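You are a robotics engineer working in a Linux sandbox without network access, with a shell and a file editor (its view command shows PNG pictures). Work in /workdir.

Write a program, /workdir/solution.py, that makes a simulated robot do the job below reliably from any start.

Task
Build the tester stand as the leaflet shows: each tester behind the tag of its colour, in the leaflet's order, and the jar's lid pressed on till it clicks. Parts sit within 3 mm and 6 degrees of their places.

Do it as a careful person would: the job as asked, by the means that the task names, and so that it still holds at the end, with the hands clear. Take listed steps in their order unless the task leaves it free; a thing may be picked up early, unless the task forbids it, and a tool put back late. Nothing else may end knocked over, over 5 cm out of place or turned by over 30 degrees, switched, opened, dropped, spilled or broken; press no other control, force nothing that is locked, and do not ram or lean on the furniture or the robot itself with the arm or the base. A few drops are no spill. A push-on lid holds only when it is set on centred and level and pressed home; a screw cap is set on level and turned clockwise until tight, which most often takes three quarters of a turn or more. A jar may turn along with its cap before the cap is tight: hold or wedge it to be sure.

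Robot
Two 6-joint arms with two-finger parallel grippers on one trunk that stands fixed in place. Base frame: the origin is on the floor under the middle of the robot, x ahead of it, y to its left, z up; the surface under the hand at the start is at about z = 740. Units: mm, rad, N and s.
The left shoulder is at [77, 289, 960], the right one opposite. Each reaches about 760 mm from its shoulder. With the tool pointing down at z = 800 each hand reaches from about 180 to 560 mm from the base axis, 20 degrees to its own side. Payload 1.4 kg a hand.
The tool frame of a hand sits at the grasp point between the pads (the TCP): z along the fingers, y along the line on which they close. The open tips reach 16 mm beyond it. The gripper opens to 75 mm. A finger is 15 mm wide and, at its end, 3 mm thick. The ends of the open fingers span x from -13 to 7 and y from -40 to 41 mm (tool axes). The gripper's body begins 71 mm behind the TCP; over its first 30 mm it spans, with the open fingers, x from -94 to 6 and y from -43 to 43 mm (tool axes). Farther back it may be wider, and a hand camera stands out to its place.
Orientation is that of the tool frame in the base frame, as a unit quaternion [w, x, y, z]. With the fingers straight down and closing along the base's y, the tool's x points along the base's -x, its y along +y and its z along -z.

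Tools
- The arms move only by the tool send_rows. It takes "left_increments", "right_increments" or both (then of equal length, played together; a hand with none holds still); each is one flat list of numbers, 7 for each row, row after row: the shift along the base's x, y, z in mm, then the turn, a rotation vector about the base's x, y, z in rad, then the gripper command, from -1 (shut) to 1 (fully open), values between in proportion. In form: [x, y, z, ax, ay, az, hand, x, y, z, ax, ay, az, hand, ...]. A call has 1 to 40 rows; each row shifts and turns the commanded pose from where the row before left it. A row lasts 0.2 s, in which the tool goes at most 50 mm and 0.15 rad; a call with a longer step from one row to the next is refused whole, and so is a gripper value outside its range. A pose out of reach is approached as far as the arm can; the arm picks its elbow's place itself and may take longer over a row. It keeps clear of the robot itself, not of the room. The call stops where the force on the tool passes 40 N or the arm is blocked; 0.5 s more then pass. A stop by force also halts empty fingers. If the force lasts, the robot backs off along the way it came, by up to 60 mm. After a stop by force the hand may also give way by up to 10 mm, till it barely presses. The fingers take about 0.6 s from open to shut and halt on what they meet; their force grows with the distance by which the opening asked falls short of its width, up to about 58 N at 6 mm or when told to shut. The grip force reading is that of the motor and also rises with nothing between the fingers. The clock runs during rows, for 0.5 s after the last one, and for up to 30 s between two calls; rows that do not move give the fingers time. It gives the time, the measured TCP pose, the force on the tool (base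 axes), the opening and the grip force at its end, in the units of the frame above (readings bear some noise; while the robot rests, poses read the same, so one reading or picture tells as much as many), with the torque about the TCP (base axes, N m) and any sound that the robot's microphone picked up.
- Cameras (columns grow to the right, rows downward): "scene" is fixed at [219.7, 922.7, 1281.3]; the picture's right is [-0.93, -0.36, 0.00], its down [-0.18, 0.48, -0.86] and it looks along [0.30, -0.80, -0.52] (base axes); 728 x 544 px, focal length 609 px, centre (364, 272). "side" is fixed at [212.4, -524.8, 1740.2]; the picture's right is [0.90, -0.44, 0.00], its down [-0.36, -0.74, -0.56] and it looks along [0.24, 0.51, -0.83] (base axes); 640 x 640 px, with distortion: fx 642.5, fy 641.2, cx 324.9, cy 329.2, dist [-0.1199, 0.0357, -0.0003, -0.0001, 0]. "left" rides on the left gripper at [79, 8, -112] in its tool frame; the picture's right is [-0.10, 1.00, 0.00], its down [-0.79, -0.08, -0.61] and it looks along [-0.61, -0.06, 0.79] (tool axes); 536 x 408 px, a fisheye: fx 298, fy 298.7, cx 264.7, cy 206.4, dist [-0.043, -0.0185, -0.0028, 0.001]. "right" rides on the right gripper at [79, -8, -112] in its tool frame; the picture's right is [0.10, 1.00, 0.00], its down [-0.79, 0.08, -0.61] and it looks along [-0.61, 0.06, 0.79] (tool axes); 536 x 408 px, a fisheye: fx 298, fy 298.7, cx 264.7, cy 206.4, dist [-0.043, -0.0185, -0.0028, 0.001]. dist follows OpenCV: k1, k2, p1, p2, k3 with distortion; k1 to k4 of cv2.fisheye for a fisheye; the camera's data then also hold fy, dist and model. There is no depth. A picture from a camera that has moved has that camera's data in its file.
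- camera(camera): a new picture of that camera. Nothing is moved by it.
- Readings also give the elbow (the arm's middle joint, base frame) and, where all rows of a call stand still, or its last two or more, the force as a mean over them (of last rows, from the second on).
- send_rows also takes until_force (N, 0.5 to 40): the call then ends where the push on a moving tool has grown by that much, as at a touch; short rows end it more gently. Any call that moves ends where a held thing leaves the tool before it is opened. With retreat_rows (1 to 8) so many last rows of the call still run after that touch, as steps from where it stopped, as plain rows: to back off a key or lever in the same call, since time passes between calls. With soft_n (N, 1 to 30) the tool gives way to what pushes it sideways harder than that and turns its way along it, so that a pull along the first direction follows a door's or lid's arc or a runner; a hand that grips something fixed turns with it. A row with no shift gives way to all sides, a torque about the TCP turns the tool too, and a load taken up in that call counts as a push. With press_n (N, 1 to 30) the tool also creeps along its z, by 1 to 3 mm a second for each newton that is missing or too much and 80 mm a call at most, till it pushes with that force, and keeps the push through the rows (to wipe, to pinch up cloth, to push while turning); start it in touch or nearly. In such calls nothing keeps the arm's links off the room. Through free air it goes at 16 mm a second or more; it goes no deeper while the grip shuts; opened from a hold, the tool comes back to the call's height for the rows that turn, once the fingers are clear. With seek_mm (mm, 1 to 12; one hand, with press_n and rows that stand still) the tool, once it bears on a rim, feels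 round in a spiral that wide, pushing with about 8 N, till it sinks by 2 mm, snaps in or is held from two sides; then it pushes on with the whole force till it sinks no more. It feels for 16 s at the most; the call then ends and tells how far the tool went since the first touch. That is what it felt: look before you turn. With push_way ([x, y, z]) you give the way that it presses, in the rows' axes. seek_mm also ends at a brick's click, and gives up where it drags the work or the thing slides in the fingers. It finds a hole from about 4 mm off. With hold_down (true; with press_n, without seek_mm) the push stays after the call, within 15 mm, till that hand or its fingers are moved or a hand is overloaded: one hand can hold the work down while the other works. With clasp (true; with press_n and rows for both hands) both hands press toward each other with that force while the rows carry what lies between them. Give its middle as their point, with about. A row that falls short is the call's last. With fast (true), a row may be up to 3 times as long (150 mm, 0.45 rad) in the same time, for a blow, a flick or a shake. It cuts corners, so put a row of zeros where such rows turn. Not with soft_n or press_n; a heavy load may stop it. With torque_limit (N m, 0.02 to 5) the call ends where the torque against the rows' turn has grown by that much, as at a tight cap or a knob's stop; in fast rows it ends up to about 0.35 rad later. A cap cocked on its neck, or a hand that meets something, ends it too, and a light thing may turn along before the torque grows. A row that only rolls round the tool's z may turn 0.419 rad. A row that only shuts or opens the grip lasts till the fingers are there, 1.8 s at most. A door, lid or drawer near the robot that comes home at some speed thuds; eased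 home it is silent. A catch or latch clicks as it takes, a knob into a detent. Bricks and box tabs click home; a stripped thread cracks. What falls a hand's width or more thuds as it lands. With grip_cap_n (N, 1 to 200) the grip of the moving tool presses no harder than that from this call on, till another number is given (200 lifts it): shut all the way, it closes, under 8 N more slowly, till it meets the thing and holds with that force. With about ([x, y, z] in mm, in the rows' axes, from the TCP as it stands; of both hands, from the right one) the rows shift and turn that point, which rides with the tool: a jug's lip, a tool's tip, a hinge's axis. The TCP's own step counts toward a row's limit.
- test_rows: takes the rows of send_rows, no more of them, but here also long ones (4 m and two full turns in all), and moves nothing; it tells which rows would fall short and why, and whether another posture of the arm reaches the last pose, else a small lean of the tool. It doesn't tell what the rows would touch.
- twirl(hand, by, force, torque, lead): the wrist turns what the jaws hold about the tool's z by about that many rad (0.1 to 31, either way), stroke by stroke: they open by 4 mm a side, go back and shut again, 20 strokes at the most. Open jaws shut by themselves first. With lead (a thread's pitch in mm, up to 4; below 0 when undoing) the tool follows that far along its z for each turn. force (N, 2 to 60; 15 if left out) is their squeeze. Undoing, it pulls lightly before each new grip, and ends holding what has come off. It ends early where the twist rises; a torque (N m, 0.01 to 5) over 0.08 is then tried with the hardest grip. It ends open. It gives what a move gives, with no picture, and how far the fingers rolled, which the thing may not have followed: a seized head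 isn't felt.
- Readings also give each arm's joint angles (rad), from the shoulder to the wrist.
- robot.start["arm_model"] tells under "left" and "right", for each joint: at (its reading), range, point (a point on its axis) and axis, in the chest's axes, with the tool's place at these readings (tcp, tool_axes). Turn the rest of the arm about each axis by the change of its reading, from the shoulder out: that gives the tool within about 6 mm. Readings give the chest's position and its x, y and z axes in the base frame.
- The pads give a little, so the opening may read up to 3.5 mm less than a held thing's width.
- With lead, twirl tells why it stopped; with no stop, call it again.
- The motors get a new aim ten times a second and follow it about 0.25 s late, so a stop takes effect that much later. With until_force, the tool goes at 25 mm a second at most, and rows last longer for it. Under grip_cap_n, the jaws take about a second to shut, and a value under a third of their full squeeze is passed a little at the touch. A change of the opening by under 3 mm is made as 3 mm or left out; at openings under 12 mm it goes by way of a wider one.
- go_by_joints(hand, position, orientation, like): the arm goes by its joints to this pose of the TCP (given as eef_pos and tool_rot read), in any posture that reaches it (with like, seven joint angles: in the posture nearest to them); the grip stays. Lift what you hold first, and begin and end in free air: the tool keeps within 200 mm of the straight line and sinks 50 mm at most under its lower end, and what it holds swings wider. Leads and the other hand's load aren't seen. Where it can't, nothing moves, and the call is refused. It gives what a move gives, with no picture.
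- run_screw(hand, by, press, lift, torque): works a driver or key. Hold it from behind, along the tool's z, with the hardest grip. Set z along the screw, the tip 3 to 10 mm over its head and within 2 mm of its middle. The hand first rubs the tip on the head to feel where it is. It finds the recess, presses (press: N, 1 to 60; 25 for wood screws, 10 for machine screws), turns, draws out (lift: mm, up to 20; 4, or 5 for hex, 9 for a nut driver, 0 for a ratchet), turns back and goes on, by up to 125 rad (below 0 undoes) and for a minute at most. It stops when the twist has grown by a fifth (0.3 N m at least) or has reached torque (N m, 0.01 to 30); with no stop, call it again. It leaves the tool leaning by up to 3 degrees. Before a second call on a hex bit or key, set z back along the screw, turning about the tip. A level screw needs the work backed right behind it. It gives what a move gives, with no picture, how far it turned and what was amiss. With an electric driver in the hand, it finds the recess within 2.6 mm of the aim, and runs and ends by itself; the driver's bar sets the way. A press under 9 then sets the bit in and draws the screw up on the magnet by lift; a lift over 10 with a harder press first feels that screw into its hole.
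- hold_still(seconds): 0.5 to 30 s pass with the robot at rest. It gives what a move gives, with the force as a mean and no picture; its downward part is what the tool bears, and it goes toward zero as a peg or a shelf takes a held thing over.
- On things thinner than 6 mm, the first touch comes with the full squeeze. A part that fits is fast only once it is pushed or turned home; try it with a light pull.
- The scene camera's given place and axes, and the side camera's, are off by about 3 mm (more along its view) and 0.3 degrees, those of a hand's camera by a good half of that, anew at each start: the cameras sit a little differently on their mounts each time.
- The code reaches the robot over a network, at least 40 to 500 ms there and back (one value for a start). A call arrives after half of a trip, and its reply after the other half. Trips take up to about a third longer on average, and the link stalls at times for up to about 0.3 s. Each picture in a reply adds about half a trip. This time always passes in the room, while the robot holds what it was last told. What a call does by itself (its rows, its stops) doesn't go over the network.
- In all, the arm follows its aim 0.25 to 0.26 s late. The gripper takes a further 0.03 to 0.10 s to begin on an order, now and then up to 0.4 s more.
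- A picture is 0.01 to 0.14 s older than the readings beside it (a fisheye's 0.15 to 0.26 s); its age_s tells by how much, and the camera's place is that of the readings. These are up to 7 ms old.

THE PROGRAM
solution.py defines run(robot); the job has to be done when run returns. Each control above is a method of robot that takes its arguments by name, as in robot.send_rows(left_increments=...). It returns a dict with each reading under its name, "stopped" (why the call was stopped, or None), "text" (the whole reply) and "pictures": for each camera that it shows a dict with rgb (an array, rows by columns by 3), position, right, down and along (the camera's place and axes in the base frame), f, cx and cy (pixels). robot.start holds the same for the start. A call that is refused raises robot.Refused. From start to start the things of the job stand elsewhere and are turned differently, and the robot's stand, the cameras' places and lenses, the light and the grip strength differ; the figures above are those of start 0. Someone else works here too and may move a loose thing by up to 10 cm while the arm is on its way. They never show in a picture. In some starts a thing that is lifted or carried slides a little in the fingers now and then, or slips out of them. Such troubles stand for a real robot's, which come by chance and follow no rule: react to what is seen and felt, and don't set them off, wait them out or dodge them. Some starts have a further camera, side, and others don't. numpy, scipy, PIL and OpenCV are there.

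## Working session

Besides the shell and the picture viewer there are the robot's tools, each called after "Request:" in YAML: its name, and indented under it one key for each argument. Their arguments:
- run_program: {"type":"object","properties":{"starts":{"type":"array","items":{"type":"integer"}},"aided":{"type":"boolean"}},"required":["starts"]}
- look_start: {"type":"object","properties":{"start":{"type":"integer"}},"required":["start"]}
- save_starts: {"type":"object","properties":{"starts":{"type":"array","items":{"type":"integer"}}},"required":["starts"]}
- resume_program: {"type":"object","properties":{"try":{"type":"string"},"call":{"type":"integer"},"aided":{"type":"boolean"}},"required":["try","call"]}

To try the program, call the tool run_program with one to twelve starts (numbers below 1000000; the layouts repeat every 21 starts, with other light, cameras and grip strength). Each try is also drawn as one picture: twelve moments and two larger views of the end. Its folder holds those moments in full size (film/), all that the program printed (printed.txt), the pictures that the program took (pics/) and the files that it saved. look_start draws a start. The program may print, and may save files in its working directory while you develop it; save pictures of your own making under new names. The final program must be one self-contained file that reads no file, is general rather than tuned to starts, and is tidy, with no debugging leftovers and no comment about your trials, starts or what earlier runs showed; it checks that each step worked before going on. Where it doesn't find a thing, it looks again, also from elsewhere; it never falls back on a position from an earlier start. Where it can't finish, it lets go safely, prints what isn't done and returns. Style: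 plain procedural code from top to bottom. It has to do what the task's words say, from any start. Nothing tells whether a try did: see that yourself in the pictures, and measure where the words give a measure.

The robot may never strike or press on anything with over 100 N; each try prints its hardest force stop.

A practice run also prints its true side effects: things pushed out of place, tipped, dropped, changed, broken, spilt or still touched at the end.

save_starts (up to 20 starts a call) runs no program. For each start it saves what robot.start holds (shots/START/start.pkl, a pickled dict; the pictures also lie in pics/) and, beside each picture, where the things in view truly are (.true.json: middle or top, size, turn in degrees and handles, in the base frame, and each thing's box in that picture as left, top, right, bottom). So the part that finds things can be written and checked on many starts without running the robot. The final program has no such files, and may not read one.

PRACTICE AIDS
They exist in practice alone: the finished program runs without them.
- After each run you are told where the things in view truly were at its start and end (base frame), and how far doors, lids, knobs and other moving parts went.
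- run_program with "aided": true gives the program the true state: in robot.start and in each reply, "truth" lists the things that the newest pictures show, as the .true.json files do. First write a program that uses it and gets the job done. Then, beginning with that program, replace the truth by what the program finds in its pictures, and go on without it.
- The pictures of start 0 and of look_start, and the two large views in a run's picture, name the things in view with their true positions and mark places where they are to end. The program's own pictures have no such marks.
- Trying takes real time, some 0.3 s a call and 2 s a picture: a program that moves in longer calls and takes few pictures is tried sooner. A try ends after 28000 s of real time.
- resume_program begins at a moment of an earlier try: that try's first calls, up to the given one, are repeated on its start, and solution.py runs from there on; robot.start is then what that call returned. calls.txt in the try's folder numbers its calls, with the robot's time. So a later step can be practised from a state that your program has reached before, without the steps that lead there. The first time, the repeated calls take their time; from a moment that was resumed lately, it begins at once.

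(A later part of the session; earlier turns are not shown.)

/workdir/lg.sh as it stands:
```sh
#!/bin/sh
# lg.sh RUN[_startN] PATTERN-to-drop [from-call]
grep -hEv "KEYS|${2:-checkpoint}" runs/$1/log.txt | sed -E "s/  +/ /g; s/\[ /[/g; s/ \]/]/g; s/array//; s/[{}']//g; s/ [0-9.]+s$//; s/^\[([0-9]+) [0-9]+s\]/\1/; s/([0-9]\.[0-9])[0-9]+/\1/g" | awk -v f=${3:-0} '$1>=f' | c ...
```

View /workdir/viz/v.png

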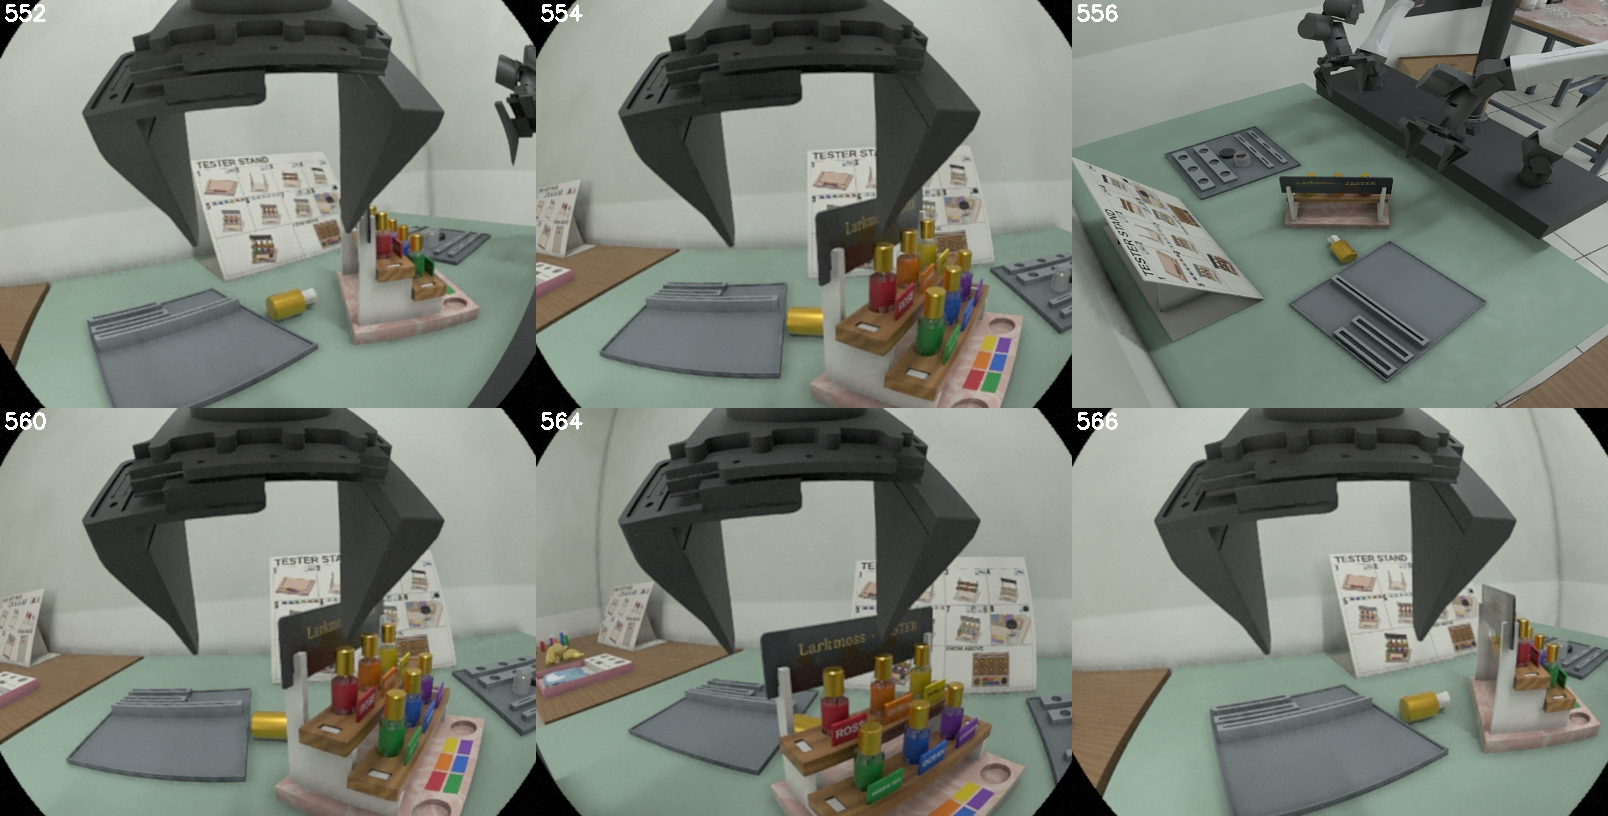

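```bash
cd /workdir && ls && wc -l src/*.py && ./lg.sh 054_start93 "zzzz" 545 | head -120
```

```text
b.sh
ba1.pkl
bak
dev
dims.json
kin.pkl
lg.sh
mk.sh
pics
runs
shots
solution.py
src
start0
tools
tr.sh
viz
   113 src/dev.py
   214 src/p1_geo.py
   227 src/p2_model.py
   393 src/p3_sight.py
   323 src/p4_arm.py
   295 src/p5_find.py
   338 src/p6_plan.py
   356 src/p7_hand.py
   178 src/p8_drag.py
    66 src/p9_job.py
  2503 total
545 watch right 0.3 [235. -175.5 957.8 -85.7 111.0 35.5] 2
548 !! stopped in row 15 (left hand): the held thing left the tool; the commanded pose is now the measured one []
548 KEY heard thud
548 TROUBLE the cup slipped out of the fingers
549 watch left -0.7 [266.6 353.8 946.1 29.9 132.2 -12.4] 2
552 look left plinth: 0.8, left tray: 0.9, right tray: 0.8
552 guess cup [481. 263. 1052.] 7.0 -1.0 -0.0 33 53
552 guess cup [497. 205. 760.] 98.0 80.0 0.6 42 44
552 guess cup [509. 203. 760.] 94.0 95.0 0.6 42 46
552 guess cup [513. 226. 759.] 105.0 -128.0 0.6 43 44
552 guess cup [499. 205. 764.] 81.0 -123.0 0.5 48 49
552 guess cup [500. 233. 759.] 96.0 -89.0 0.5 47 50
552 guess cup [491. 213. 768.] 95.0 99.0 0.4 48 48
552 guess cup [487. 243. 772.] 85.0 98.0 0.5 56 56
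552 watch left -0.6 [282.1 174.2 949.7 -12.6 134.5 5.2] 1
554 look left plinth: 0.8, left tray: 0.8, right tray: 0.7
554 guess cup [512. 227. 759.] 105.0 -129.0 0.6 40 49
555 look scene plinth: 0.8, right tray: 0.7, left tray: 0.8
555 guess cup [481. 264. 1052.] 7.0 -1.0 0.0 42 42
556 look side plinth: 0.9, right tray: 0.9, left tray: 0.8
556 guess cup [489. 261. 1049.] 2.0 -1.0 0.0 64 64
556 guess cup [505. 199. 759.] 91.0 74.0 0.7 41 41
556 guess cup [503. 196. 756.] 90.0 -40.0 0.8 37 37
556 guess cup [505. 201. 761.] 96.0 67.0 0.7 41 41
556 guess cup [508. 228. 760.] 89.0 75.0 0.7 48 48
556 guess cup [525. 220. 760.] 81.0 49.0 0.5 51 51
556 guess cup [518. 205. 760.] 92.0 83.0 0.1 39 40
556 guess cup [500. 226. 757.] 94.0 -29.0 0.4 40 40
556 watch left -0.9 [268.8 160.2 946.7 -8.0 134.8 3.3] 4
558 look left plinth: 0.8, left tray: 0.8, right tray: 0.8
558 guess cup [506. 198. 760.] 90.0 -6.0 0.8 28 54
558 guess cup [508. 228. 760.] 89.0 75.0 0.1 27 46
558 guess cup [506. 198. 760.] 90.0 58.0 0.8 28 54
558 guess cup [505. 201. 761.] 92.0 38.0 0.7 29 53
558 watch left -0.7 [276.3 175.6 951.0 -12.8 134.5 5.3] 3
560 look left plinth: 0.8, left tray: 0.8, right tray: 0.8
560 guess cup [505. 198. 760.] 90.0 -25.0 0.7 28 53
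560 guess cup [508. 228. 760.] 89.0 61.0 0.7 30 47
560 guess cup [505. 198. 760.] 90.0 -17.0 0.7 28 53
560 guess cup [503. 200. 756.] 100.0 74.0 0.5 30 48
560 watch left -0.0 [221.4 182.3 1001.0 -5.3 149.9 1.4] 2
562 look left plinth: 0.8, left tray: 0.8, right tray: 0.9
562 guess cup [481. 263. 1052.] 7.0 -1.0 -0.0 16 59
562 guess cup [509. 231. 760.] 88.0 90.0 0.6 39 39
562 guess cup [480. 227. 774.] 95.0 -96.0 0.5 43 43
562 guess cup [489. 224. 773.] 96.0 -113.0 0.6 35 42
562 guess cup [503. 200. 761.] 94.0 90.0 0.5 38 40
562 guess cup [482. 208. 756.] 67.0 -152.0 0.0 44 44
562 guess cup [484. 200. 774.] 99.0 102.0 0.0 42 42
562 guess cup [499. 220. 750.] 91.0 -141.0 0.0 28 31
562 watch left -0.3 [287.5 98.9 964.0 -35.1 131.2 14.5] 2
564 look left plinth: 0.8, left tray: 0.9, right tray: 0.7
564 guess cup [488. 224. 773.] 96.0 -112.0 0.9 13 50
564 watch left -0.0 [294.5 395.5 946.2 17.3 134.0 -7.1] 2
566 look left plinth: 0.8, left tray: 0.8, right tray: 0.9
566 guess cup [481. 263. 1052.] 7.0 -1.0 0.0 24 53
566 guess cup [494. 206. 761.] 93.0 78.0 0.5 43 47
566 guess cup [508. 203. 760.] 93.0 96.0 0.6 42 46
566 guess cup [491. 208. 763.] 89.0 -125.0 0.6 41 46
566 guess cup [492. 215. 768.] 102.0 111.0 0.7 47 47
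566 guess cup [498. 203. 763.] 75.0 -124.0 0.5 49 49
566 guess cup [499. 203. 759.] 96.0 79.0 0.6 43 46
566 guess cup [485. 244. 771.] 89.0 68.0 0.6 56 56
566 watch left -0.0 [259.1 170.3 959.4 -10.3 134.6 4.3] 2
568 look left plinth: 0.8, left tray: 0.9, right tray: 0.8
568 guess cup [497. 210. 766.] 101.0 111.0 0.4 42 48
568 guess cup [494. 236. 766.] 90.0 59.0 0.5 36 47
568 guess cup [495. 204. 760.] 90.0 -154.0 0.4 45 52
568 guess cup [506. 205. 761.] 94.0 97.0 0.6 36 44
568 watch left -0.2 [255.5 185.0 961.9 -14.7 134.3 6.1] 3
570 look left plinth: 0.8, left tray: 0.9, right tray: 0.7
570 guess cup [499. 208. 764.] 101.0 112.0 0.5 39 46
570 guess cup [497. 234. 765.] 89.0 67.0 0.5 30 46
570 guess cup [493. 205. 761.] 90.0 -142.0 0.3 49 53
570 guess cup [509. 202. 760.] 93.0 93.0 0.4 36 45
570 watch left -1.1 [290.2 146.4 946.3 -5.8 134.9 2.4] 2
572 look left plinth: 0.8, left tray: 0.9, right tray: 0.8
572 guess cup [481. 264. 1052.] 7.0 -1.0 -0.0 7 57
572 guess cup [496. 235. 765.] 75.0 98.0 0.6 30 40
572 guess cup [485. 231. 772.] 75.0 100.0 0.7 39 51
572 guess cup [473. 217. 761.] 89.0 -169.0 0.5 51 62
572 guess cup [505. 220. 761.] 104.0 -171.0 0.5 38 47
572 guess cup [491. 233. 765.] 73.0 135.0 0.6 44 56
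572 guess cup [513. 220. 765.] 92.0 174.0 0.7 38 51
572 guess cup [481. 219. 756.] 89.0 -166.0 0.4 51 61
572 watch left -0.5 [436.2 511.3 906.4 57.8 124.5 -23.9] 2
574 look left plinth: 0.9, left tray: 0.8
574 guess cup [481. 264. 1052.] 7.0 -1.0 -0.0 0 52
574 guess cup [476. 246. 765.] 88.0 163.0 0.4 46 54
574 guess cup [502. 248. 767.] 88.0 87.0 0.7 56 56
574 guess cup [508. 250. 763.] 99.0 -113.0 0.5 51 51
574 guess cup [514. 238. 760.] 90.0 55.0 0.1 32 45
574 guess cup [509. 229. 760.] 89.0 74.0 0.9 45 50
574 guess cup [515. 236. 757.] 109.0 -136.0 0.5 42 47
574 guess cup [507. 252. 767.] 110.0 -157.0 0.5 38 38
574 watch left 0.1 [272.6 185.9 958.3 -15.6 134.2 6.5] 2
576 look left plinth: 0.8, left tray: 0.9, right tray: 0.8
576 guess cup [510. 228. 760.] 90.0 65.0 0.8 30 46
576 guess cup [506. 236. 762.] 89.0 90.0 0.9 41 46
576 REFOUND cup True [506. 236. 762.] 89.0 90.0 None
576 == checkpoint cup refound call 576
576 ease -23.5
576 rescue 17.1
577 PICK left cup [-4.9 1.2 43.0] 45.0 38 0.0
579 look left plinth: 0.8, left tray: 0.6, right tray: 0.7, cup: 0.8
582 look left plinth: 0.8, left tray: 0.8, right tray: 0.9, cup: 0.7
584 over cup 0.1
586 look left plinth: 0.8, left tray: 0.8, right tray: 0.9, cup: 0.4
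587 shut [0.3 -0.2 -0.4 0.0 -0.0 -0.0] 39.1
589 SET DOWN left [458.4 334.9 746.2 0. 0. 5.]
592 look left left tray: 0.7, plinth: 0.3, cup: 0.4
599 PICK left cup [-1.1 -2.7 48.] 10.0 40 0.0
601 look left left tray: 0.8, plinth: 0.3, cup: 0.4
601 TROUBLE the cup is not where it was
602 watch left 0.1 [430.4 340.4 909.2 51.4 157.4 -6.7] 4
605 look left plinth: 0.8, left tray: 0.8
605 guess cup [462. 330. 810.] 0.0 -63.0 0.0 105 105
605 guess cup [484. 308. 772.] 101.0 138.0 0.7 77 77
605 guess cup [484. 308. 772.] 101.0 130.0 0.7 78 78
605 guess cup [470. 323. 767.] 81.0 137.0 0.5 88 88
```

```bash
cd /workdir && cat src/p2_model.py
```

```text
# ------------------------------------------------------------------ models
# A shape is a list of convex solids with points along their edges. A thing's
# frame lies in the middle of its foot, with its front towards -y.

PAINT = dict(
    table=(128, 160, 135), wall=(165, 178, 165), stone=(185, 165, 147), well=(142, 120, 105),
    slot=(70, 57, 48), wood=(132, 96, 56), hole=(54, 40, 20), white=(205, 220, 206),
    board=(42, 44, 44), tray=(83, 93, 91), rail=(106, 121, 117), gold=(165, 140, 35),
    brass=(150, 130, 30), dark=(55, 40, 15), lid=(50, 56, 53), glass=(135, 146, 143), beans=(45, 35, 27),
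    paper=(150, 165, 150), finger=(45, 50, 45), red=(181, 52, 58), orange=(215, 120, 42),
    yellow=(206, 194, 38), green=(46, 148, 66), blue=(48, 102, 200), purple=(118, 68, 175))
PAINT.update({c + ' scent': np.dot((0.55, 0.25), (PAINT[c], PAINT['glass'])) for c in COLOURS})
SIDE_LIGHT = dict(glass=0.9, finger=1.0, paper=1.0, white=0.75, board=0.82, wood=0.64, gold=0.68)
GLOSS = dict(board=2.5)


def hull(corners, paint, edges=True):
    corners = np.array(corners, float)
    body = ConvexHull(corners)
    planes = np.unique(body.equations.round(6) + 0.0, axis=0)
    corners = corners[body.vertices]
    on = abs(corners @ planes[:, :3].T + planes[:, 3]) < 1e-3
    pairs = [(corners[i], corners[j]) for i in range(len(corners)) for j in range(i)
             if edges and (on[i] & on[j]).sum() >= 2]
    return dict(planes=planes, corners=corners, paint=paint, edges=pairs)


def box(xs, ys, zs, paint, edges=True):
    return hull(list(itertools.product(xs, ys, zs)), paint, edges)


def cylinder(x, y, zs, r, paint, rims=None, outline=True):
    return dict(cylinder=(x, y, *zs, r), corners=[(x - r, y - r, zs[0]), (x + r, y + r, zs[1])],
                paint=paint, rims=zs if rims is None else rims, outline=outline)


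def patch(xs, ys, z, paint):
    """A mark on a top face at the height z, or on the foot."""
    solid = box(xs, ys, (z - 1, z + 0.02) if z else (-0.02, 1), paint)
    solid['edges'] = [(a, b) for a, b in solid['edges'] if abs(a[2] - z) + abs(b[2] - z) < 0.1]
    return solid


def disc(x, y, z, r, paint, floor=None):
    """The mouth of a round hole; floor is the depth and the paint of its bottom."""
    return dict(cylinder(x, y, (z - 1, z + 0.02), r, paint, [z], False), floor=floor)


def span(half, middle=0.0):
    return middle - half, middle + half


def skin(solid):
    """A few points on a solid, for telling whether it hits something."""
    if 'cylinder' in solid:
        x, y, low, high, r = solid['cylinder']
        return [(x + r * np.cos(a), y + r * np.sin(a), z)
                for a in np.radians(range(0, 360, 45)) for z in (low, (low + high) / 2, high)]
    return np.vstack([solid['corners']] + [np.linspace(a, b, 2 + int(norm(b - a) / 14))[1:-1]
                                           for a, b in solid['edges']])


def shape(solids):
    lines = []
    for solid in solids:
        for a, b in solid.get('edges', []):
            count = max(2, int(norm(b - a) / 2))
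            f = (np.arange(count) + 0.5) / count
            lines.append((a + f[:, None] * (b - a), unit(b - a), 0))
        if 'cylinder' in solid:
            x, y, low, high, r = solid['cylinder']
            angle = np.linspace(0, 2 * np.pi, int(r * 3), endpoint=False)
            ring = np.c_[np.cos(angle), np.sin(angle), 0 * angle]
            lines += [((x, y, z) + r * ring, np.cross(UP, ring), 0) for z in solid['rims']]
            if solid['outline']:
                axis = (x, y, 0) + np.arange(low + 1, high, 2)[:, None] * UP
                lines += [(axis, UP, -r), (axis, UP, r)]
    lines = lines or [(np.zeros((0, 3)), UP, 0)]
    corners = np.vstack([solid['corners'] for solid in solids])
    return dict(
        solids=solids, low=corners.min(0), high=corners.max(0),
        skin=np.vstack([skin(solid) for solid in solids]),
        points=np.vstack([p for p, _, _ in lines]),
        tangents=np.vstack([np.broadcast_to(t, p.shape) for p, t, _ in lines]),
        outline=np.concatenate([np.full(len(p), float(r)) for p, _, r in lines]),
        edge=np.concatenate([np.full(len(p), k) for k, (p, _, _) in enumerate(lines)]))


def plinth_solids():
    solids = [box(span(115), span(95), (0, 20), 'stone')]
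    for side in (-1, 1):
        solids += [patch(span(4.25, 95 * side), span(60.25, 28), 20, 'slot'),
                   disc(84 * side, -65, 20, 20.4, 'well')]
    return solids + [patch(span(16.3, 36 * (k % 3 - 1)), span(8.9, -54 - 21 * (k // 3)), 20, colour)
                     for k, colour in enumerate(COLOURS)]


def step_solids():
    solids = [box(span(108), span(24), (0, 16), 'wood')]
    solids += [patch(span(4.35, x), span(10.3), z, 'hole') for x in (-95, 95) for z in (0, 16)]
    for x in (-58, 0, 58):
        solids += [disc(x, 7, 16, 12.9, 'hole'), patch(span(18.4, x), span(1.8, -16), 16, 'hole')]
    return solids


def side_solids():
    blocks = [((-60, -10), (0, 42)), ((-10, 40), (0, 76)), ((40, 60), (0, 137)),
              ((40, 47.5), (137, 155)), ((52.5, 60), (137, 155))]
    solids = [box(span(4), ys, zs, 'white') for ys, zs in blocks]
    for y, z in ((-35, 42), (15, 76)):
        outline = ((10, 0), (10, 12.5), (8.5, 14))
        solids.append(hull([(x, y + sign * w, z + h) for x in span(4) for sign in (-1, 1)
                            for w, h in outline], 'white'))
    return solids


def tester_solids(colour):
    """The glass foot is clear to an eye that is below it."""
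    glass = [dict(cylinder(0, 0, zs, 12, 'glass', [], False), clear=not zs[0]) for zs in ((0, 0.3), (42, 47))]
    return glass + [cylinder(0, 0, (6.5, 18), 10.1, colour + ' scent', [6.5]),
                    cylinder(0, 0, (18, 42), 12.4, colour, [18]), cylinder(0, 0, (50, 72), 8.6, 'gold')]


def tray_solids(x, front, back, rails):
    rim = [((-x, 3 - x), (front, back)), ((x - 3, x), (front, back)),
           (span(x - 3), (front, front + 3)), (span(x - 3), (back - 3, back))]
    return ([box(span(x - 3), (front + 3, back - 3), (0, 6), 'tray', False)]
            + [box(xs, ys, (0, 9), 'tray') for xs, ys in rim]
            + [box(xs, ys, (6, top), 'rail') for xs, ys, top in rails])


FINGER = np.array([(-50, 4.4, 23.3, -67.5), (-12, 0.3, 7.5, -27), (15, 0, 2.6, -5.8)])


def finger_solids(side):
    """FINGER lists levels: the tool's z, inner face, outer face and back edge."""
    rings = [[(x, side * y, z) for x in (6.5, back) for y in (inner, outer)]
             for z, inner, outer, back in FINGER]
    return [hull(rings[0] + rings[1], 'finger'), hull(rings[1] + rings[2], 'finger'),
            box((-94, 7), (side * 3.3, side * 24), (-70, -50), 'finger', False)]


SHAPES = {name: shape(solids) for name, solids in {
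    'plinth': plinth_solids(),
    'step': step_solids(),
    'side': side_solids(),
    'board': [box(span(111), span(2), (10, 60), 'board')]
             + [box(xs, span(2), (0, 10), 'board') for xs in ((-111, -99.4), span(90.6), (99.4, 111))],
    'cup': [cylinder(0, 0, (0, 49), 18.7, 'brass', [0]), cylinder(0, 0, (49, 50), 19.6, 'brass', [50], False),
            disc(0, 0, 50, 17.4, 'dark'),
            cylinder(0, 0, (50, 80), 11, 'paper', [], False)],
    'jar': [cylinder(0, 0, (2, 32), 20, 'glass', [2]), cylinder(0, 0, (32, 42), 18.3, 'glass', [42]),
            disc(0, 0, 42, 16.3, 'glass', (12, 'beans'))],
    'lid': [cylinder(0, 0, (0, 13.2), 20.8, 'lid')],
    'left tray': tray_solids(129.5, -172, 107.3, [(span(120), span(9.3), 27.4)]
                             + [((-123, 13), span(11, y), 19.6) for y in (45, 88)]),
    'right tray': tray_solids(128.3, -183, 94, [(span(105), span(18.2, y), 18) for y in (0, 60.5)]
                              + [(span(105), span(8, y), 16) for y in (-114, -154)]),
    **{'tag ' + c: [box(span(17.8), span(1.4), (0.15, 29.85), c)] for c in COLOURS},
    **{'tester ' + c: tester_solids(c) for c in COLOURS},
    'finger +': finger_solids(1),
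    'finger -': finger_solids(-1),
    'palm': [box((-90, 8), span(44), (-88, -62), 'finger', False),
             cylinder(-45, 0, (-280, -88), 36, 'finger', [], False)],
}.items()}


def crossing(solid, eye, rays):
    """Where rays enter and leave a solid, and the normal at the entry."""
    if 'planes' in solid:
        normals = solid['planes'][:, :3]
        rate = rays @ normals.T
        t = -(normals @ eye + solid['planes'][:, 3]) / np.where(abs(rate) < 1e-9, 1e-9, rate)
        entries = np.where(rate <= -1e-9, t, -np.inf)
        return entries.max(1), np.where(rate > -1e-9, t, np.inf).min(1), normals[entries.argmax(1)]
    x, y, low, high, r = solid['cylinder']
    flat, p = rays * [1, 1, 0], (eye - (x, y, 0)) * [1, 1, 0]
    a, b = (flat ** 2).sum(1) + 1e-12, flat @ p
    square = b * b - a * (p @ p - r * r)
    root = np.sqrt(np.maximum(square, 0))
    rise = np.where(abs(rays[:, 2]) < 1e-9, 1e-9, rays[:, 2])
    ends = np.sort([(low - eye[2]) / rise, (high - eye[2]) / rise], 0)
    wall = (-b - root) / a
    normal = np.where((wall > ends[0])[:, None], (p + wall[:, None] * flat) / r,
                      -np.sign(rise)[:, None] * UP)
    leave = np.where(square > 0, np.minimum((root - b) / a, ends[1]), -np.inf)
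    return np.maximum(wall, ends[0]), leave, normal


def cast(items, eye, rays):
    """Depth, colour and item number along rays; items are (shape, pose) pairs."""
    depth = np.minimum((TABLE - eye[2]) / np.minimum(rays[:, 2], -1e-3), 5000)
    spot = eye + depth[:, None] * rays
    tabletop = (spot[:, 0] > 130) & (spot[:, 0] < 950) & (abs(spot[:, 1] - 80) < 650)
    colour = np.where(tabletop[:, None], PAINT['table'], PAINT['wall']).astype(float)
    item = np.full(len(rays), -1)
    for k, (form, W) in enumerate(items):
        origin, local = (eye - W[:3, 3]) @ W[:3, :3], rays @ W[:3, :3]
        rate = 1 / np.where(abs(local) < 1e-9, 1e-9, local)
        a, b = (form['low'] - origin) * rate, (form['high'] - origin) * rate
        enter, leave = np.minimum(a, b).max(1), np.maximum(a, b).min(1)
        near = np.nonzero((enter < leave) & (leave > 0) & (enter < depth))[0]
        for solid in form['solids'] if len(near) else []:
            enter, leave, normal = crossing(solid, origin, local[near])
            met = (enter < leave) & (enter > 0) & (enter < depth[near]) & (origin[2] > 0 or not solid.get('clear'))
            dim = SIDE_LIGHT.get(solid['paint'], 0.56)
            light = dim + (1 - dim) * np.maximum(normal[met] @ W[2, :3], -0.3)
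            light += GLOSS.get(solid['paint'], 0) * (1 + (normal[met] * local[near[met]]).sum(1)) ** 5
            depth[near[met]], item[near[met]] = enter[met], k
            colour[near[met]] = light[:, None] * PAINT[solid['paint']]
            if solid.get('floor'):
                (x, y, _, top, r), (deep, paint), down = solid['cylinder'], solid['floor'], local[near[met]]
                spot = origin + down * (top - deep - origin[2]) / down[:, 2:]
                colour[near[met][norm(spot[:, :2] - (x, y)) < r]] = PAINT[paint]
    return depth, colour, item


def distance(solid, points):
    """About how far points lie outside a solid."""
    if 'planes' in solid:
        beyond = points @ solid['planes'][:, :3].T + solid['planes'][:, 3]
    else:
        x, y, low, high, r = solid['cylinder']
        beyond = np.c_[norm(points[:, :2] - (x, y)) - r, low - points[:, 2], points[:, 2] - high]
    return norm(np.maximum(beyond, 0)) + np.minimum(beyond.max(1), 0)
```

```bash
cd /workdir && cat src/p3_sight.py
```

```text
# ------------------------------------------------------------------ filter
# Each node hangs on a parent (None is the room) and has six error states: a
# small shift and turn in its own frame, or, for a hand, its joints' errors.

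BELIEF = {'cov': np.zeros((0, 0))}


def spread(x, y, z, about_x, about_y, about_z):
    return np.diag(np.r_[x, y, z, np.radians([about_x, about_y, about_z])] ** 2)


def on_surface(mm, degrees):
    return spread(mm, mm, 0.1, 0.03, 0.03, degrees)


def put(name, parent, T, cov, socket=False):
    """Sets a node anew, with no memory of what was known of it."""
    if name not in NODES:
        start = len(BELIEF['cov'])
        kind = name if name in SHAPES else name.split()[0]
        NODES[name] = dict(states=slice(start, start + 6), shape=SHAPES.get(kind), lost=False, seen=True)
        BELIEF['cov'] = np.pad(BELIEF['cov'], (0, 6))
    NODES[name].update(parent=parent, T=T, socket=socket)
    states = NODES[name]['states']
    BELIEF['cov'][states], BELIEF['cov'][:, states] = 0, 0
    loosen(name, cov)


def loosen(name, cov):
    states = NODES[name]['states']
    BELIEF['cov'][states, states] += cov


def joints(hand):
    """The true joint angles, as far as they are known."""
    return ARM[hand]['read'] + NODES[hand]['T']


def where(name):
    if name is None:
        return np.eye(4)
    if name in HANDS:
        return chain(name, joints(name))[0]
    return where(NODES[name]['parent']) @ NODES[name]['T']


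def lineage(name):
    return [] if name is None else [name] + lineage(NODES[name]['parent'])


def leverage(name):
    """The node's twist in the room for each error state."""
    A = np.zeros((6, len(BELIEF['cov'])))
    for link in lineage(name):
        if link in HANDS:
            A[:, NODES[link]['states']] = jacobian(link, joints(link), np.zeros(3))[1]
            link = 'mount ' + link
        A[:, NODES[link]['states']] = twist(where(link))
    return A


def hang(name, parent):
    """Gives a node a new parent and leaves it where it is."""
    W, F = where(name), np.eye(len(BELIEF['cov']))
    F[NODES[name]['states']] = np.linalg.solve(twist(W), leverage(name) - leverage(parent))
    BELIEF['cov'] = F @ BELIEF['cov'] @ F.T
    NODES[name].update(parent=parent, T=inv(where(parent)) @ W)


def correct(errors):
    for name, node in NODES.items():
        e = errors[node['states']]
        node['T'] = node['T'] + e if name in HANDS else node['T'] @ pose(e[:3], rot(e[3:]))


def constrain(H, wanted, sigma):
    """A Kalman update: H times the errors is measured as wanted."""
    cov = BELIEF['cov']
    gain = np.linalg.solve(H @ cov @ H.T + np.diag(np.square(sigma)), H @ cov).T
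    correct(gain @ wanted)
    cov = cov - gain @ H @ cov
    BELIEF['cov'] = (cov + cov.T) / 2


def drift(hand):
    """The joints' errors change as the arm moves."""
    arm = ARM[hand]
    moved, arm['looked'] = abs(arm['read'] - arm['looked']), arm['read']
    moved[1:4] += 0.3 * norm(moved[1:4])
    change = np.minimum(0.022 * moved, (0.007, 0.009, 0.015, 0.012, 0.01, 0.01))
    loosen(hand, np.diag(np.minimum(moved, 0.0025) ** 2 + change ** 2 + 1e-8))


def remember():
    return BELIEF['cov'].copy(), {name: dict(node) for name, node in NODES.items()}


def restore(memory):
    BELIEF['cov'] = memory[0].copy()
    for name, node in memory[1].items():
        NODES[name].update(node)


def things():
    return [name for name, node in NODES.items()
            if node['shape'] and not any(NODES[link]['lost'] for link in lineage(name))]


def scenery():
    """Shapes and poses of all things and of both hands, by name."""
    items = {name: (NODES[name]['shape'], where(name)) for name in things()}
    for hand in HANDS:
        T, half = where(hand), ARM[hand]['opening'] / 2
        items[hand + ' +'] = SHAPES['finger +'], T @ shift(y=half)
        items[hand + ' -'] = SHAPES['finger -'], T @ shift(y=-half)
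        items[hand + ' palm'] = SHAPES['palm'], T
    return items


# ------------------------------------------------------------------- sight

def log_colour(colour):
    return np.log(colour + 10.0)


def subset(samples, keep):
    return {key: value[keep] for key, value in samples.items()}


def in_picture(pic, pixels, border=4):
    size = np.array(pic['rgb'].shape[1::-1])
    ok = ((pixels > border) & (pixels < size - 1 - border)).all(-1)
    return ok & (norm(pixels - size / 2) < 275) if pic.get('model') == 'fisheye' else ok


def edge_samples(pic, names, items, spacing=3.0):
    """Points on the edges that the picture should show, with their contrast.

    Along a faint outline the light decides which side is the brighter one.
    """
    C, keys, rows = where(pic['node']), list(items), []
    eye, to_camera, models = C[:3, 3], inv(C), list(items.values())
    for name in names:
        form, W = items[name]
        local, r = form['points'].copy(), form['outline']
        toward = (apply(inv(W), eye) - local) * [1, 1, 0]
        lean = np.minimum(abs(r) / (norm(toward) + 1e-9), 1)
        local += ((abs(r) * lean)[:, None] * unit(toward)
                  + (r * np.sqrt(1 - lean ** 2))[:, None] * np.cross(UP, unit(toward)))
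        P = apply(W, local)
        Pc = apply(to_camera, P)
        pixel = project(pic, Pc)
        along = project(pic, Pc + form['tangents'] @ (to_camera @ W)[:3, :3].T) - pixel
        ok = in_picture(pic, pixel) | ('wide' in pic)
        ok &= (Pc[:, 2] > 0.45 * norm(Pc)) & (norm(along) * norm(Pc) > 0.24 * pic['f'])
        ok &= np.diff(np.floor(np.cumsum(2 * norm(along)) / spacing), prepend=-1) > 0
        k = keys.index(name)
        rows.append((np.full(ok.sum(), k), 1000 * k + form['edge'][ok], P[ok], pixel[ok],
                     unit(along[ok])[:, ::-1] * [-1, 1]))
    s = dict(zip(('item', 'edge', 'point', 'pixel', 'normal'), map(np.concatenate, zip(*rows))))
    s['range'] = norm(s['point'] - eye)
    s = subset(s, cast(models, eye, unit(s['point'] - eye))[0] > s['range'] - 0.6)
    beside = s['pixel'][:, None] + np.array([-2.5, -0.4, 0.4, 2.5])[:, None] * s['normal'][:, None]
    depth, colour, item = cast(models, eye, sight_line(pic, beside.reshape(-1, 2)) @ C[:3, :3].T)
    depth, colour, item = depth.reshape(-1, 4), log_colour(colour).reshape(-1, 4, 3), item.reshape(-1, 4)
    step, own = colour[:, 2] - colour[:, 1], item == s['item'][:, None]
    outline = (abs(depth[:, 1] - depth[:, 2]) > 5) | (item[:, 1] != item[:, 2])
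    s['faint'] = outline & (norm(step) < 0.6)
    s['contrast'] = np.where(s['faint'], 0.6, norm(step))
    s['hue'], s['level'] = unit(step), np.exp(colour[:, 1:3].mean(1))
    clean = norm(colour[:, 3] - colour[:, 0] - step) < 0.35 * s['contrast']
    s['shading'] = (np.ptp(step, axis=1) < 0.15) & own[:, 1:3].all(1) & (s['contrast'] < 1.3) & ~s['faint']
    s['sure'] = (np.where(clean, 1, 0.25) * np.where(s['shading'], 0.25, 1) * np.where(s['faint'], 0.6, 1)
                 * np.clip(s['contrast'] / 0.6, 0, 1))
    s['name'] = np.array(keys)[s['item']]
    covered = ((depth < s['range'][:, None] - 6) & ~own).any(1)
    return subset(s, (s['contrast'] > 0.22) & ~covered)


def colours_at(pic, blur, pixels):
    if blur not in pic:
        pic[blur] = cv2.GaussianBlur(pic['rgb'].astype(np.float32), (0, 0), blur)
    flat = pixels.reshape(-1, 2).astype(np.float32)
    grid = np.pad(flat, ((0, 256 - len(flat) % 256), (0, 0))).reshape(-1, 256, 2)
    values = cv2.remap(pic[blur], grid, None, cv2.INTER_LINEAR, borderMode=cv2.BORDER_REPLICATE)
    return values.reshape(-1, 3)[:len(flat)].reshape(*pixels.shape[:-1], 3)


def find_edges(pic, s, reach):
    """For each sample, the offset (pixels) to the best fitting edge and its quality."""
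    offsets = np.arange(-reach - 1.5, reach + 1.51, 0.5)
    across = s['pixel'][:, None] + offsets[:, None] * s['normal'][:, None]
    along = (s['normal'][:, ::-1] * [1, -1])[:, None]
    profile = sum(colours_at(pic, 0.7, across + a * along) for a in (-1.2, 0, 1.2)) / 3
    rise = (profile[:, 4:] - profile[:, :-4]) / s['level'][:, None]
    change, offsets = log_colour(profile[:, 4:]) - log_colour(profile[:, :-4]), offsets[2:-2]
    faint = s['faint'][:, None]
    slope, match = (np.where(faint, norm(v), np.einsum('nsc,nc->ns', v, s['hue'])) for v in (rise, change))
    quality = np.clip(match / (0.3 * s['contrast'][:, None]), 0, 1.3)
    shadow = (~s['faint'] * (0.6 - abs(s['hue'].mean(1))))[:, None, None] * change.mean(2, keepdims=True)
    quality *= (match > 0.5 * norm(change - shadow)) & (match > 0.05 + 0.05 * faint)
    peak = (slope[:, 1:-1] >= slope[:, :-2]) & (slope[:, 1:-1] > slope[:, 2:])
    score = quality[:, 1:-1] * peak * np.exp(-0.5 * (offsets[1:-1] / reach) ** 2)
    row, best = np.arange(len(score)), score.argmax(1) + 1
    a, b, c = slope[row, best - 1], slope[row, best], slope[row, best + 1]
    offset = offsets[best] + 0.25 * (a - c) / np.minimum(a - 2 * b + c, -1e-9)
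    found = score.max(1) > 0.1
    return np.where(found, offset, 0), np.where(found, np.minimum(quality[row, best], 1), 0)


def edge_scores(pic, s, pixels, blur):
    """How well the samples fit (up to 1) when moved to each set of pixels."""
    change = (log_colour(colours_at(pic, blur, pixels + s['normal'] * blur))
              - log_colour(colours_at(pic, blur, pixels - s['normal'] * blur)))
    size, alike = norm(change), np.einsum('znc,nc->zn', change, s['hue'])
    match = np.where(s['faint'], np.minimum(size - 0.05, 0.17), 1.5 * alike - 0.5 * size)
    return np.clip(match / (0.35 * s['contrast']), -0.3, 1) @ s['sure'] / s['sure'].sum()


def pixel_leverage(pic, s, root):
    """How the samples' pixels move with z, where the errors are root times z."""
    C, own = where(pic['node']), leverage(pic['node'])
    Pc = apply(inv(C), s['point'])
    J = np.stack([project(pic, Pc + 0.1 * C[k, :3]) - s['pixel'] for k in range(3)], -1) * 10
    J = np.concatenate([J, np.cross(s['point'][:, None], J)], -1)
    B = np.zeros((len(J), 2, root.shape[1]))
    for name in np.unique(s['name']):
        node, mine = name if name in NODES else name.split()[0], s['name'] == name
        B[mine] = J[mine] @ ((leverage(node) - own) @ root)
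    return B


def sweep(pic, s, root):
    """A coarse random search over the errors that move the edges most."""
    s = subset(s, RNG.permutation(len(s['item']))[:250])
    B = pixel_leverage(pic, s, root)
    _, size, ways = np.linalg.svd(B.reshape(-1, B.shape[2]) / np.sqrt(len(B)), full_matrices=False)
    ways, size = ways[size > 0.7], size[size > 0.7]
    if not len(size):
        return np.zeros(B.shape[2])
    B, best, width, blur = B @ ways.T, np.zeros((1, len(size))), 1.3 * size, 4.0
    while width.max() > 0.4:
        blur = min(blur, max(1.0, 2 ** np.round(np.log2(width.max() / 3))))
        tries = best[RNG.integers(len(best), size=400)] + RNG.normal(size=(400, len(size))) * width / size
        tries = np.vstack([best, tries])
        score = edge_scores(pic, s, s['pixel'] + np.einsum('nak,zk->zna', B, tries), blur)
        best = tries[np.argsort(0.006 * (tries ** 2).sum(1) - score)[:10]]
        width = np.minimum(width, 0.55 * width.max())
    return best[0] @ ways


def fit(pic, names, enough=0.5):
    """Fits the named things to a picture and returns the share of edges that agree.

    The filter is left as it was unless that share is enough.
    """
    memory, size = remember(), len(BELIEF['cov'])
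    root, z = np.linalg.cholesky(BELIEF['cov'] + 1e-11 * np.eye(size)), np.zeros(size)
    for reach in (0, 3, 2, 1.5):
        s = edge_samples(pic, names, scenery(), 2.0 if len(names) == 1 else 3.0)
        if s['sure'].sum() < 10:
            restore(memory)
            return UNSEEN
        if not reach:
            move = sweep(pic, s, root)
        else:
            offset, quality = find_edges(pic, s, reach)
            H = np.einsum('na,nak->nk', s['normal'], pixel_leverage(pic, s, root))
            _, edge, count = np.unique(s['edge'], return_inverse=True, return_counts=True)
            item = np.unique(s['item'], return_inverse=True)[1]
            trust = np.array([TRUST.get(name.split()[-1], 1.0) for name in s['name']])
            shared = 0.15 ** 2 + (0.15 * pic['f'] / s['range']) ** 2
            base = quality * trust * s['sure'] / (0.4 ** 2 + count[edge] * shared)
            telling = s['sure'] * np.where((s['faint'] | s['shading']) & (quality == 0), 0.4, 1)
            leeway = np.maximum(1.2, np.where(s['name'] == 'cup', 2, 1) * pic['f'] / s['range'])
            move = np.zeros(size)
            for again in range(4):
                error = offset - H @ move
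                good = (quality > 0) & (abs(error) < leeway)
                weight = base / (1 + (error / (0.3 * reach)) ** 2)
                if again or reach < 3:
                    agreeing = np.bincount(item, good * telling) / np.bincount(item, telling)
                    weight *= np.clip(5 * agreeing - 1.5, 0.01, 1)[item]
                normal = np.eye(size) + H.T * weight @ H
                move = np.linalg.solve(normal, H.T * weight @ offset - z)
        z += move
        correct(root @ move)
    share = np.average(good, weights=telling)
    if share < enough:
        restore(memory)
    else:
        cov = root @ np.linalg.solve(normal, root.T)
        BELIEF['cov'] = (cov + cov.T) / 2
    return share


UNSEEN, SHIFTS, SQUAT = -1.0, (0, 2, 6), ('cup', 'jar', 'lid')
TRUST = {'+': 0.1, '-': 0.1, 'tray': 0.3, 'jar': 0.4}


def snap(camera):
    """A new picture; one from a hand that is still creeping is taken again. A stretched arm creeps for longer."""
    if camera in HANDS and ARM[camera]['read'][2] < 0.7:
        take_readings(ROBOT['link'].hold_still(seconds=2))
    for _ in range(4):
        pic = dict(ROBOT['link'].camera(camera=camera)['pictures'][camera], node='camera ' + camera)
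        if camera not in HANDS:
            break
        arm = ARM[camera]
        before, arm['pose'] = arm['pose'], camera_pose(pic) @ inv(arm['bracket'])
        arm['read'] = solve(camera, mount_error(camera) @ arm['pose'], arm['read'], arm['stops'])[0]
        if apart(before, arm['pose'])[0] < 1.2:
            break
    for hand in HANDS:
        drift(hand)
    return pic


def family(name):
    return [member for member in things() if name in lineage(member)]


def middle_of(name):
    form = NODES[name]['shape']
    return (form['low'] + form['high']) / 2


def in_own_frame(name, W, cov):
    """Turns a spread in the room's axes, about a thing's middle, into one in its own frame."""
    A = twist(pose(middle_of(name), W[:3, :3].T))
    return A @ cov @ A.T


def in_fingers(name, cov):
    """Turns a spread in the tool's frame into one in the frame of the thing that it holds."""
    A = twist(inv(NODES[name]['T']))
    return A @ cov @ A.T


def freedom(name, mm):
    """How a thing may have shifted unseen: between the fingers, in its socket or on its floor."""
    if NODES[name]['parent'] in HANDS:
        return in_fingers(name, spread(mm, mm / 3, mm, mm / 2, 2 * mm, mm / 2))
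    if NODES[name]['socket']:
        return spread(mm / 3, mm / 3, mm / 3, mm, mm, mm / 3)
    return in_own_frame(name, where(name), on_surface(mm, mm))


def fit_shifted(pic, name, shifts):
    """Fits a thing, giving it more freedom (mm) only where that fits clearly better.

    One that is held may also have sunk between the fingers or, if it is long, swung round.
    """
    memory, best = remember(), (2 * UNSEEN, None)
    trials = [(mm, np.eye(4), 0.87 - mm / 40) for mm in shifts]
    if holder_of(name) and shifts == SHIFTS and name in SQUAT:
        trials.insert(2, (4, pose(-12 * unit(where(holder_of(name))[2, :3] * [1, 0, 1])), 0.77))
    elif holder_of(name) and shifts == SHIFTS:
        trials += [(4, turn(y=swing), 0.6) for swing in (15, -15, 30, -30, 45, -45)]
    for mm, slide, poor in trials:
        if mm and not UNSEEN < best[0] < poor:
            break
        restore(memory)
        NODES[name]['T'] = slide @ NODES[name]['T']
        loosen(name, freedom(name, mm))
        share = fit(pic, family(name))
        if not mm or share > max(best[0] + 0.13, 0.68):
            best = share, remember()
    restore(best[1])
    return best[0]


def look(camera, wanted=None, shifts=(0,)):
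    """Takes a picture and fits the known things to it, largest group first, then the wanted one."""
    pic, items, shares = snap(camera), scenery(), {}
    for name in things():
        loosen(name, spread(0.03, 0.03, 0.003, 0.001, 0.001, 0.02))
    groups = {root: [name for name in family(root) if name != wanted] for root in things()
              if NODES[root]['parent'] is None and root != wanted}
    sizes = {root: edge_samples(pic, names, items)['sure'].sum() for root, names in groups.items()}
    roots = [root for root in sorted(sizes, key=sizes.get, reverse=True) if sizes[root] > 15]
    for enough in (0.6, 0.5):
        shares = {root: fit(pic, groups[root], enough) for root in roots}
        if not shares or max(shares.values()) > enough or camera not in HANDS:
            break
        loosen(camera, np.eye(6) * 0.012 ** 2)
    pic['astray'] = [root for root in roots if UNSEEN < shares[root] < 0.4 and sizes[root] > 50]
    pic['share'] = shares
    if wanted:
        shares[wanted] = fit_shifted(pic, wanted, shifts)
    return pic
```

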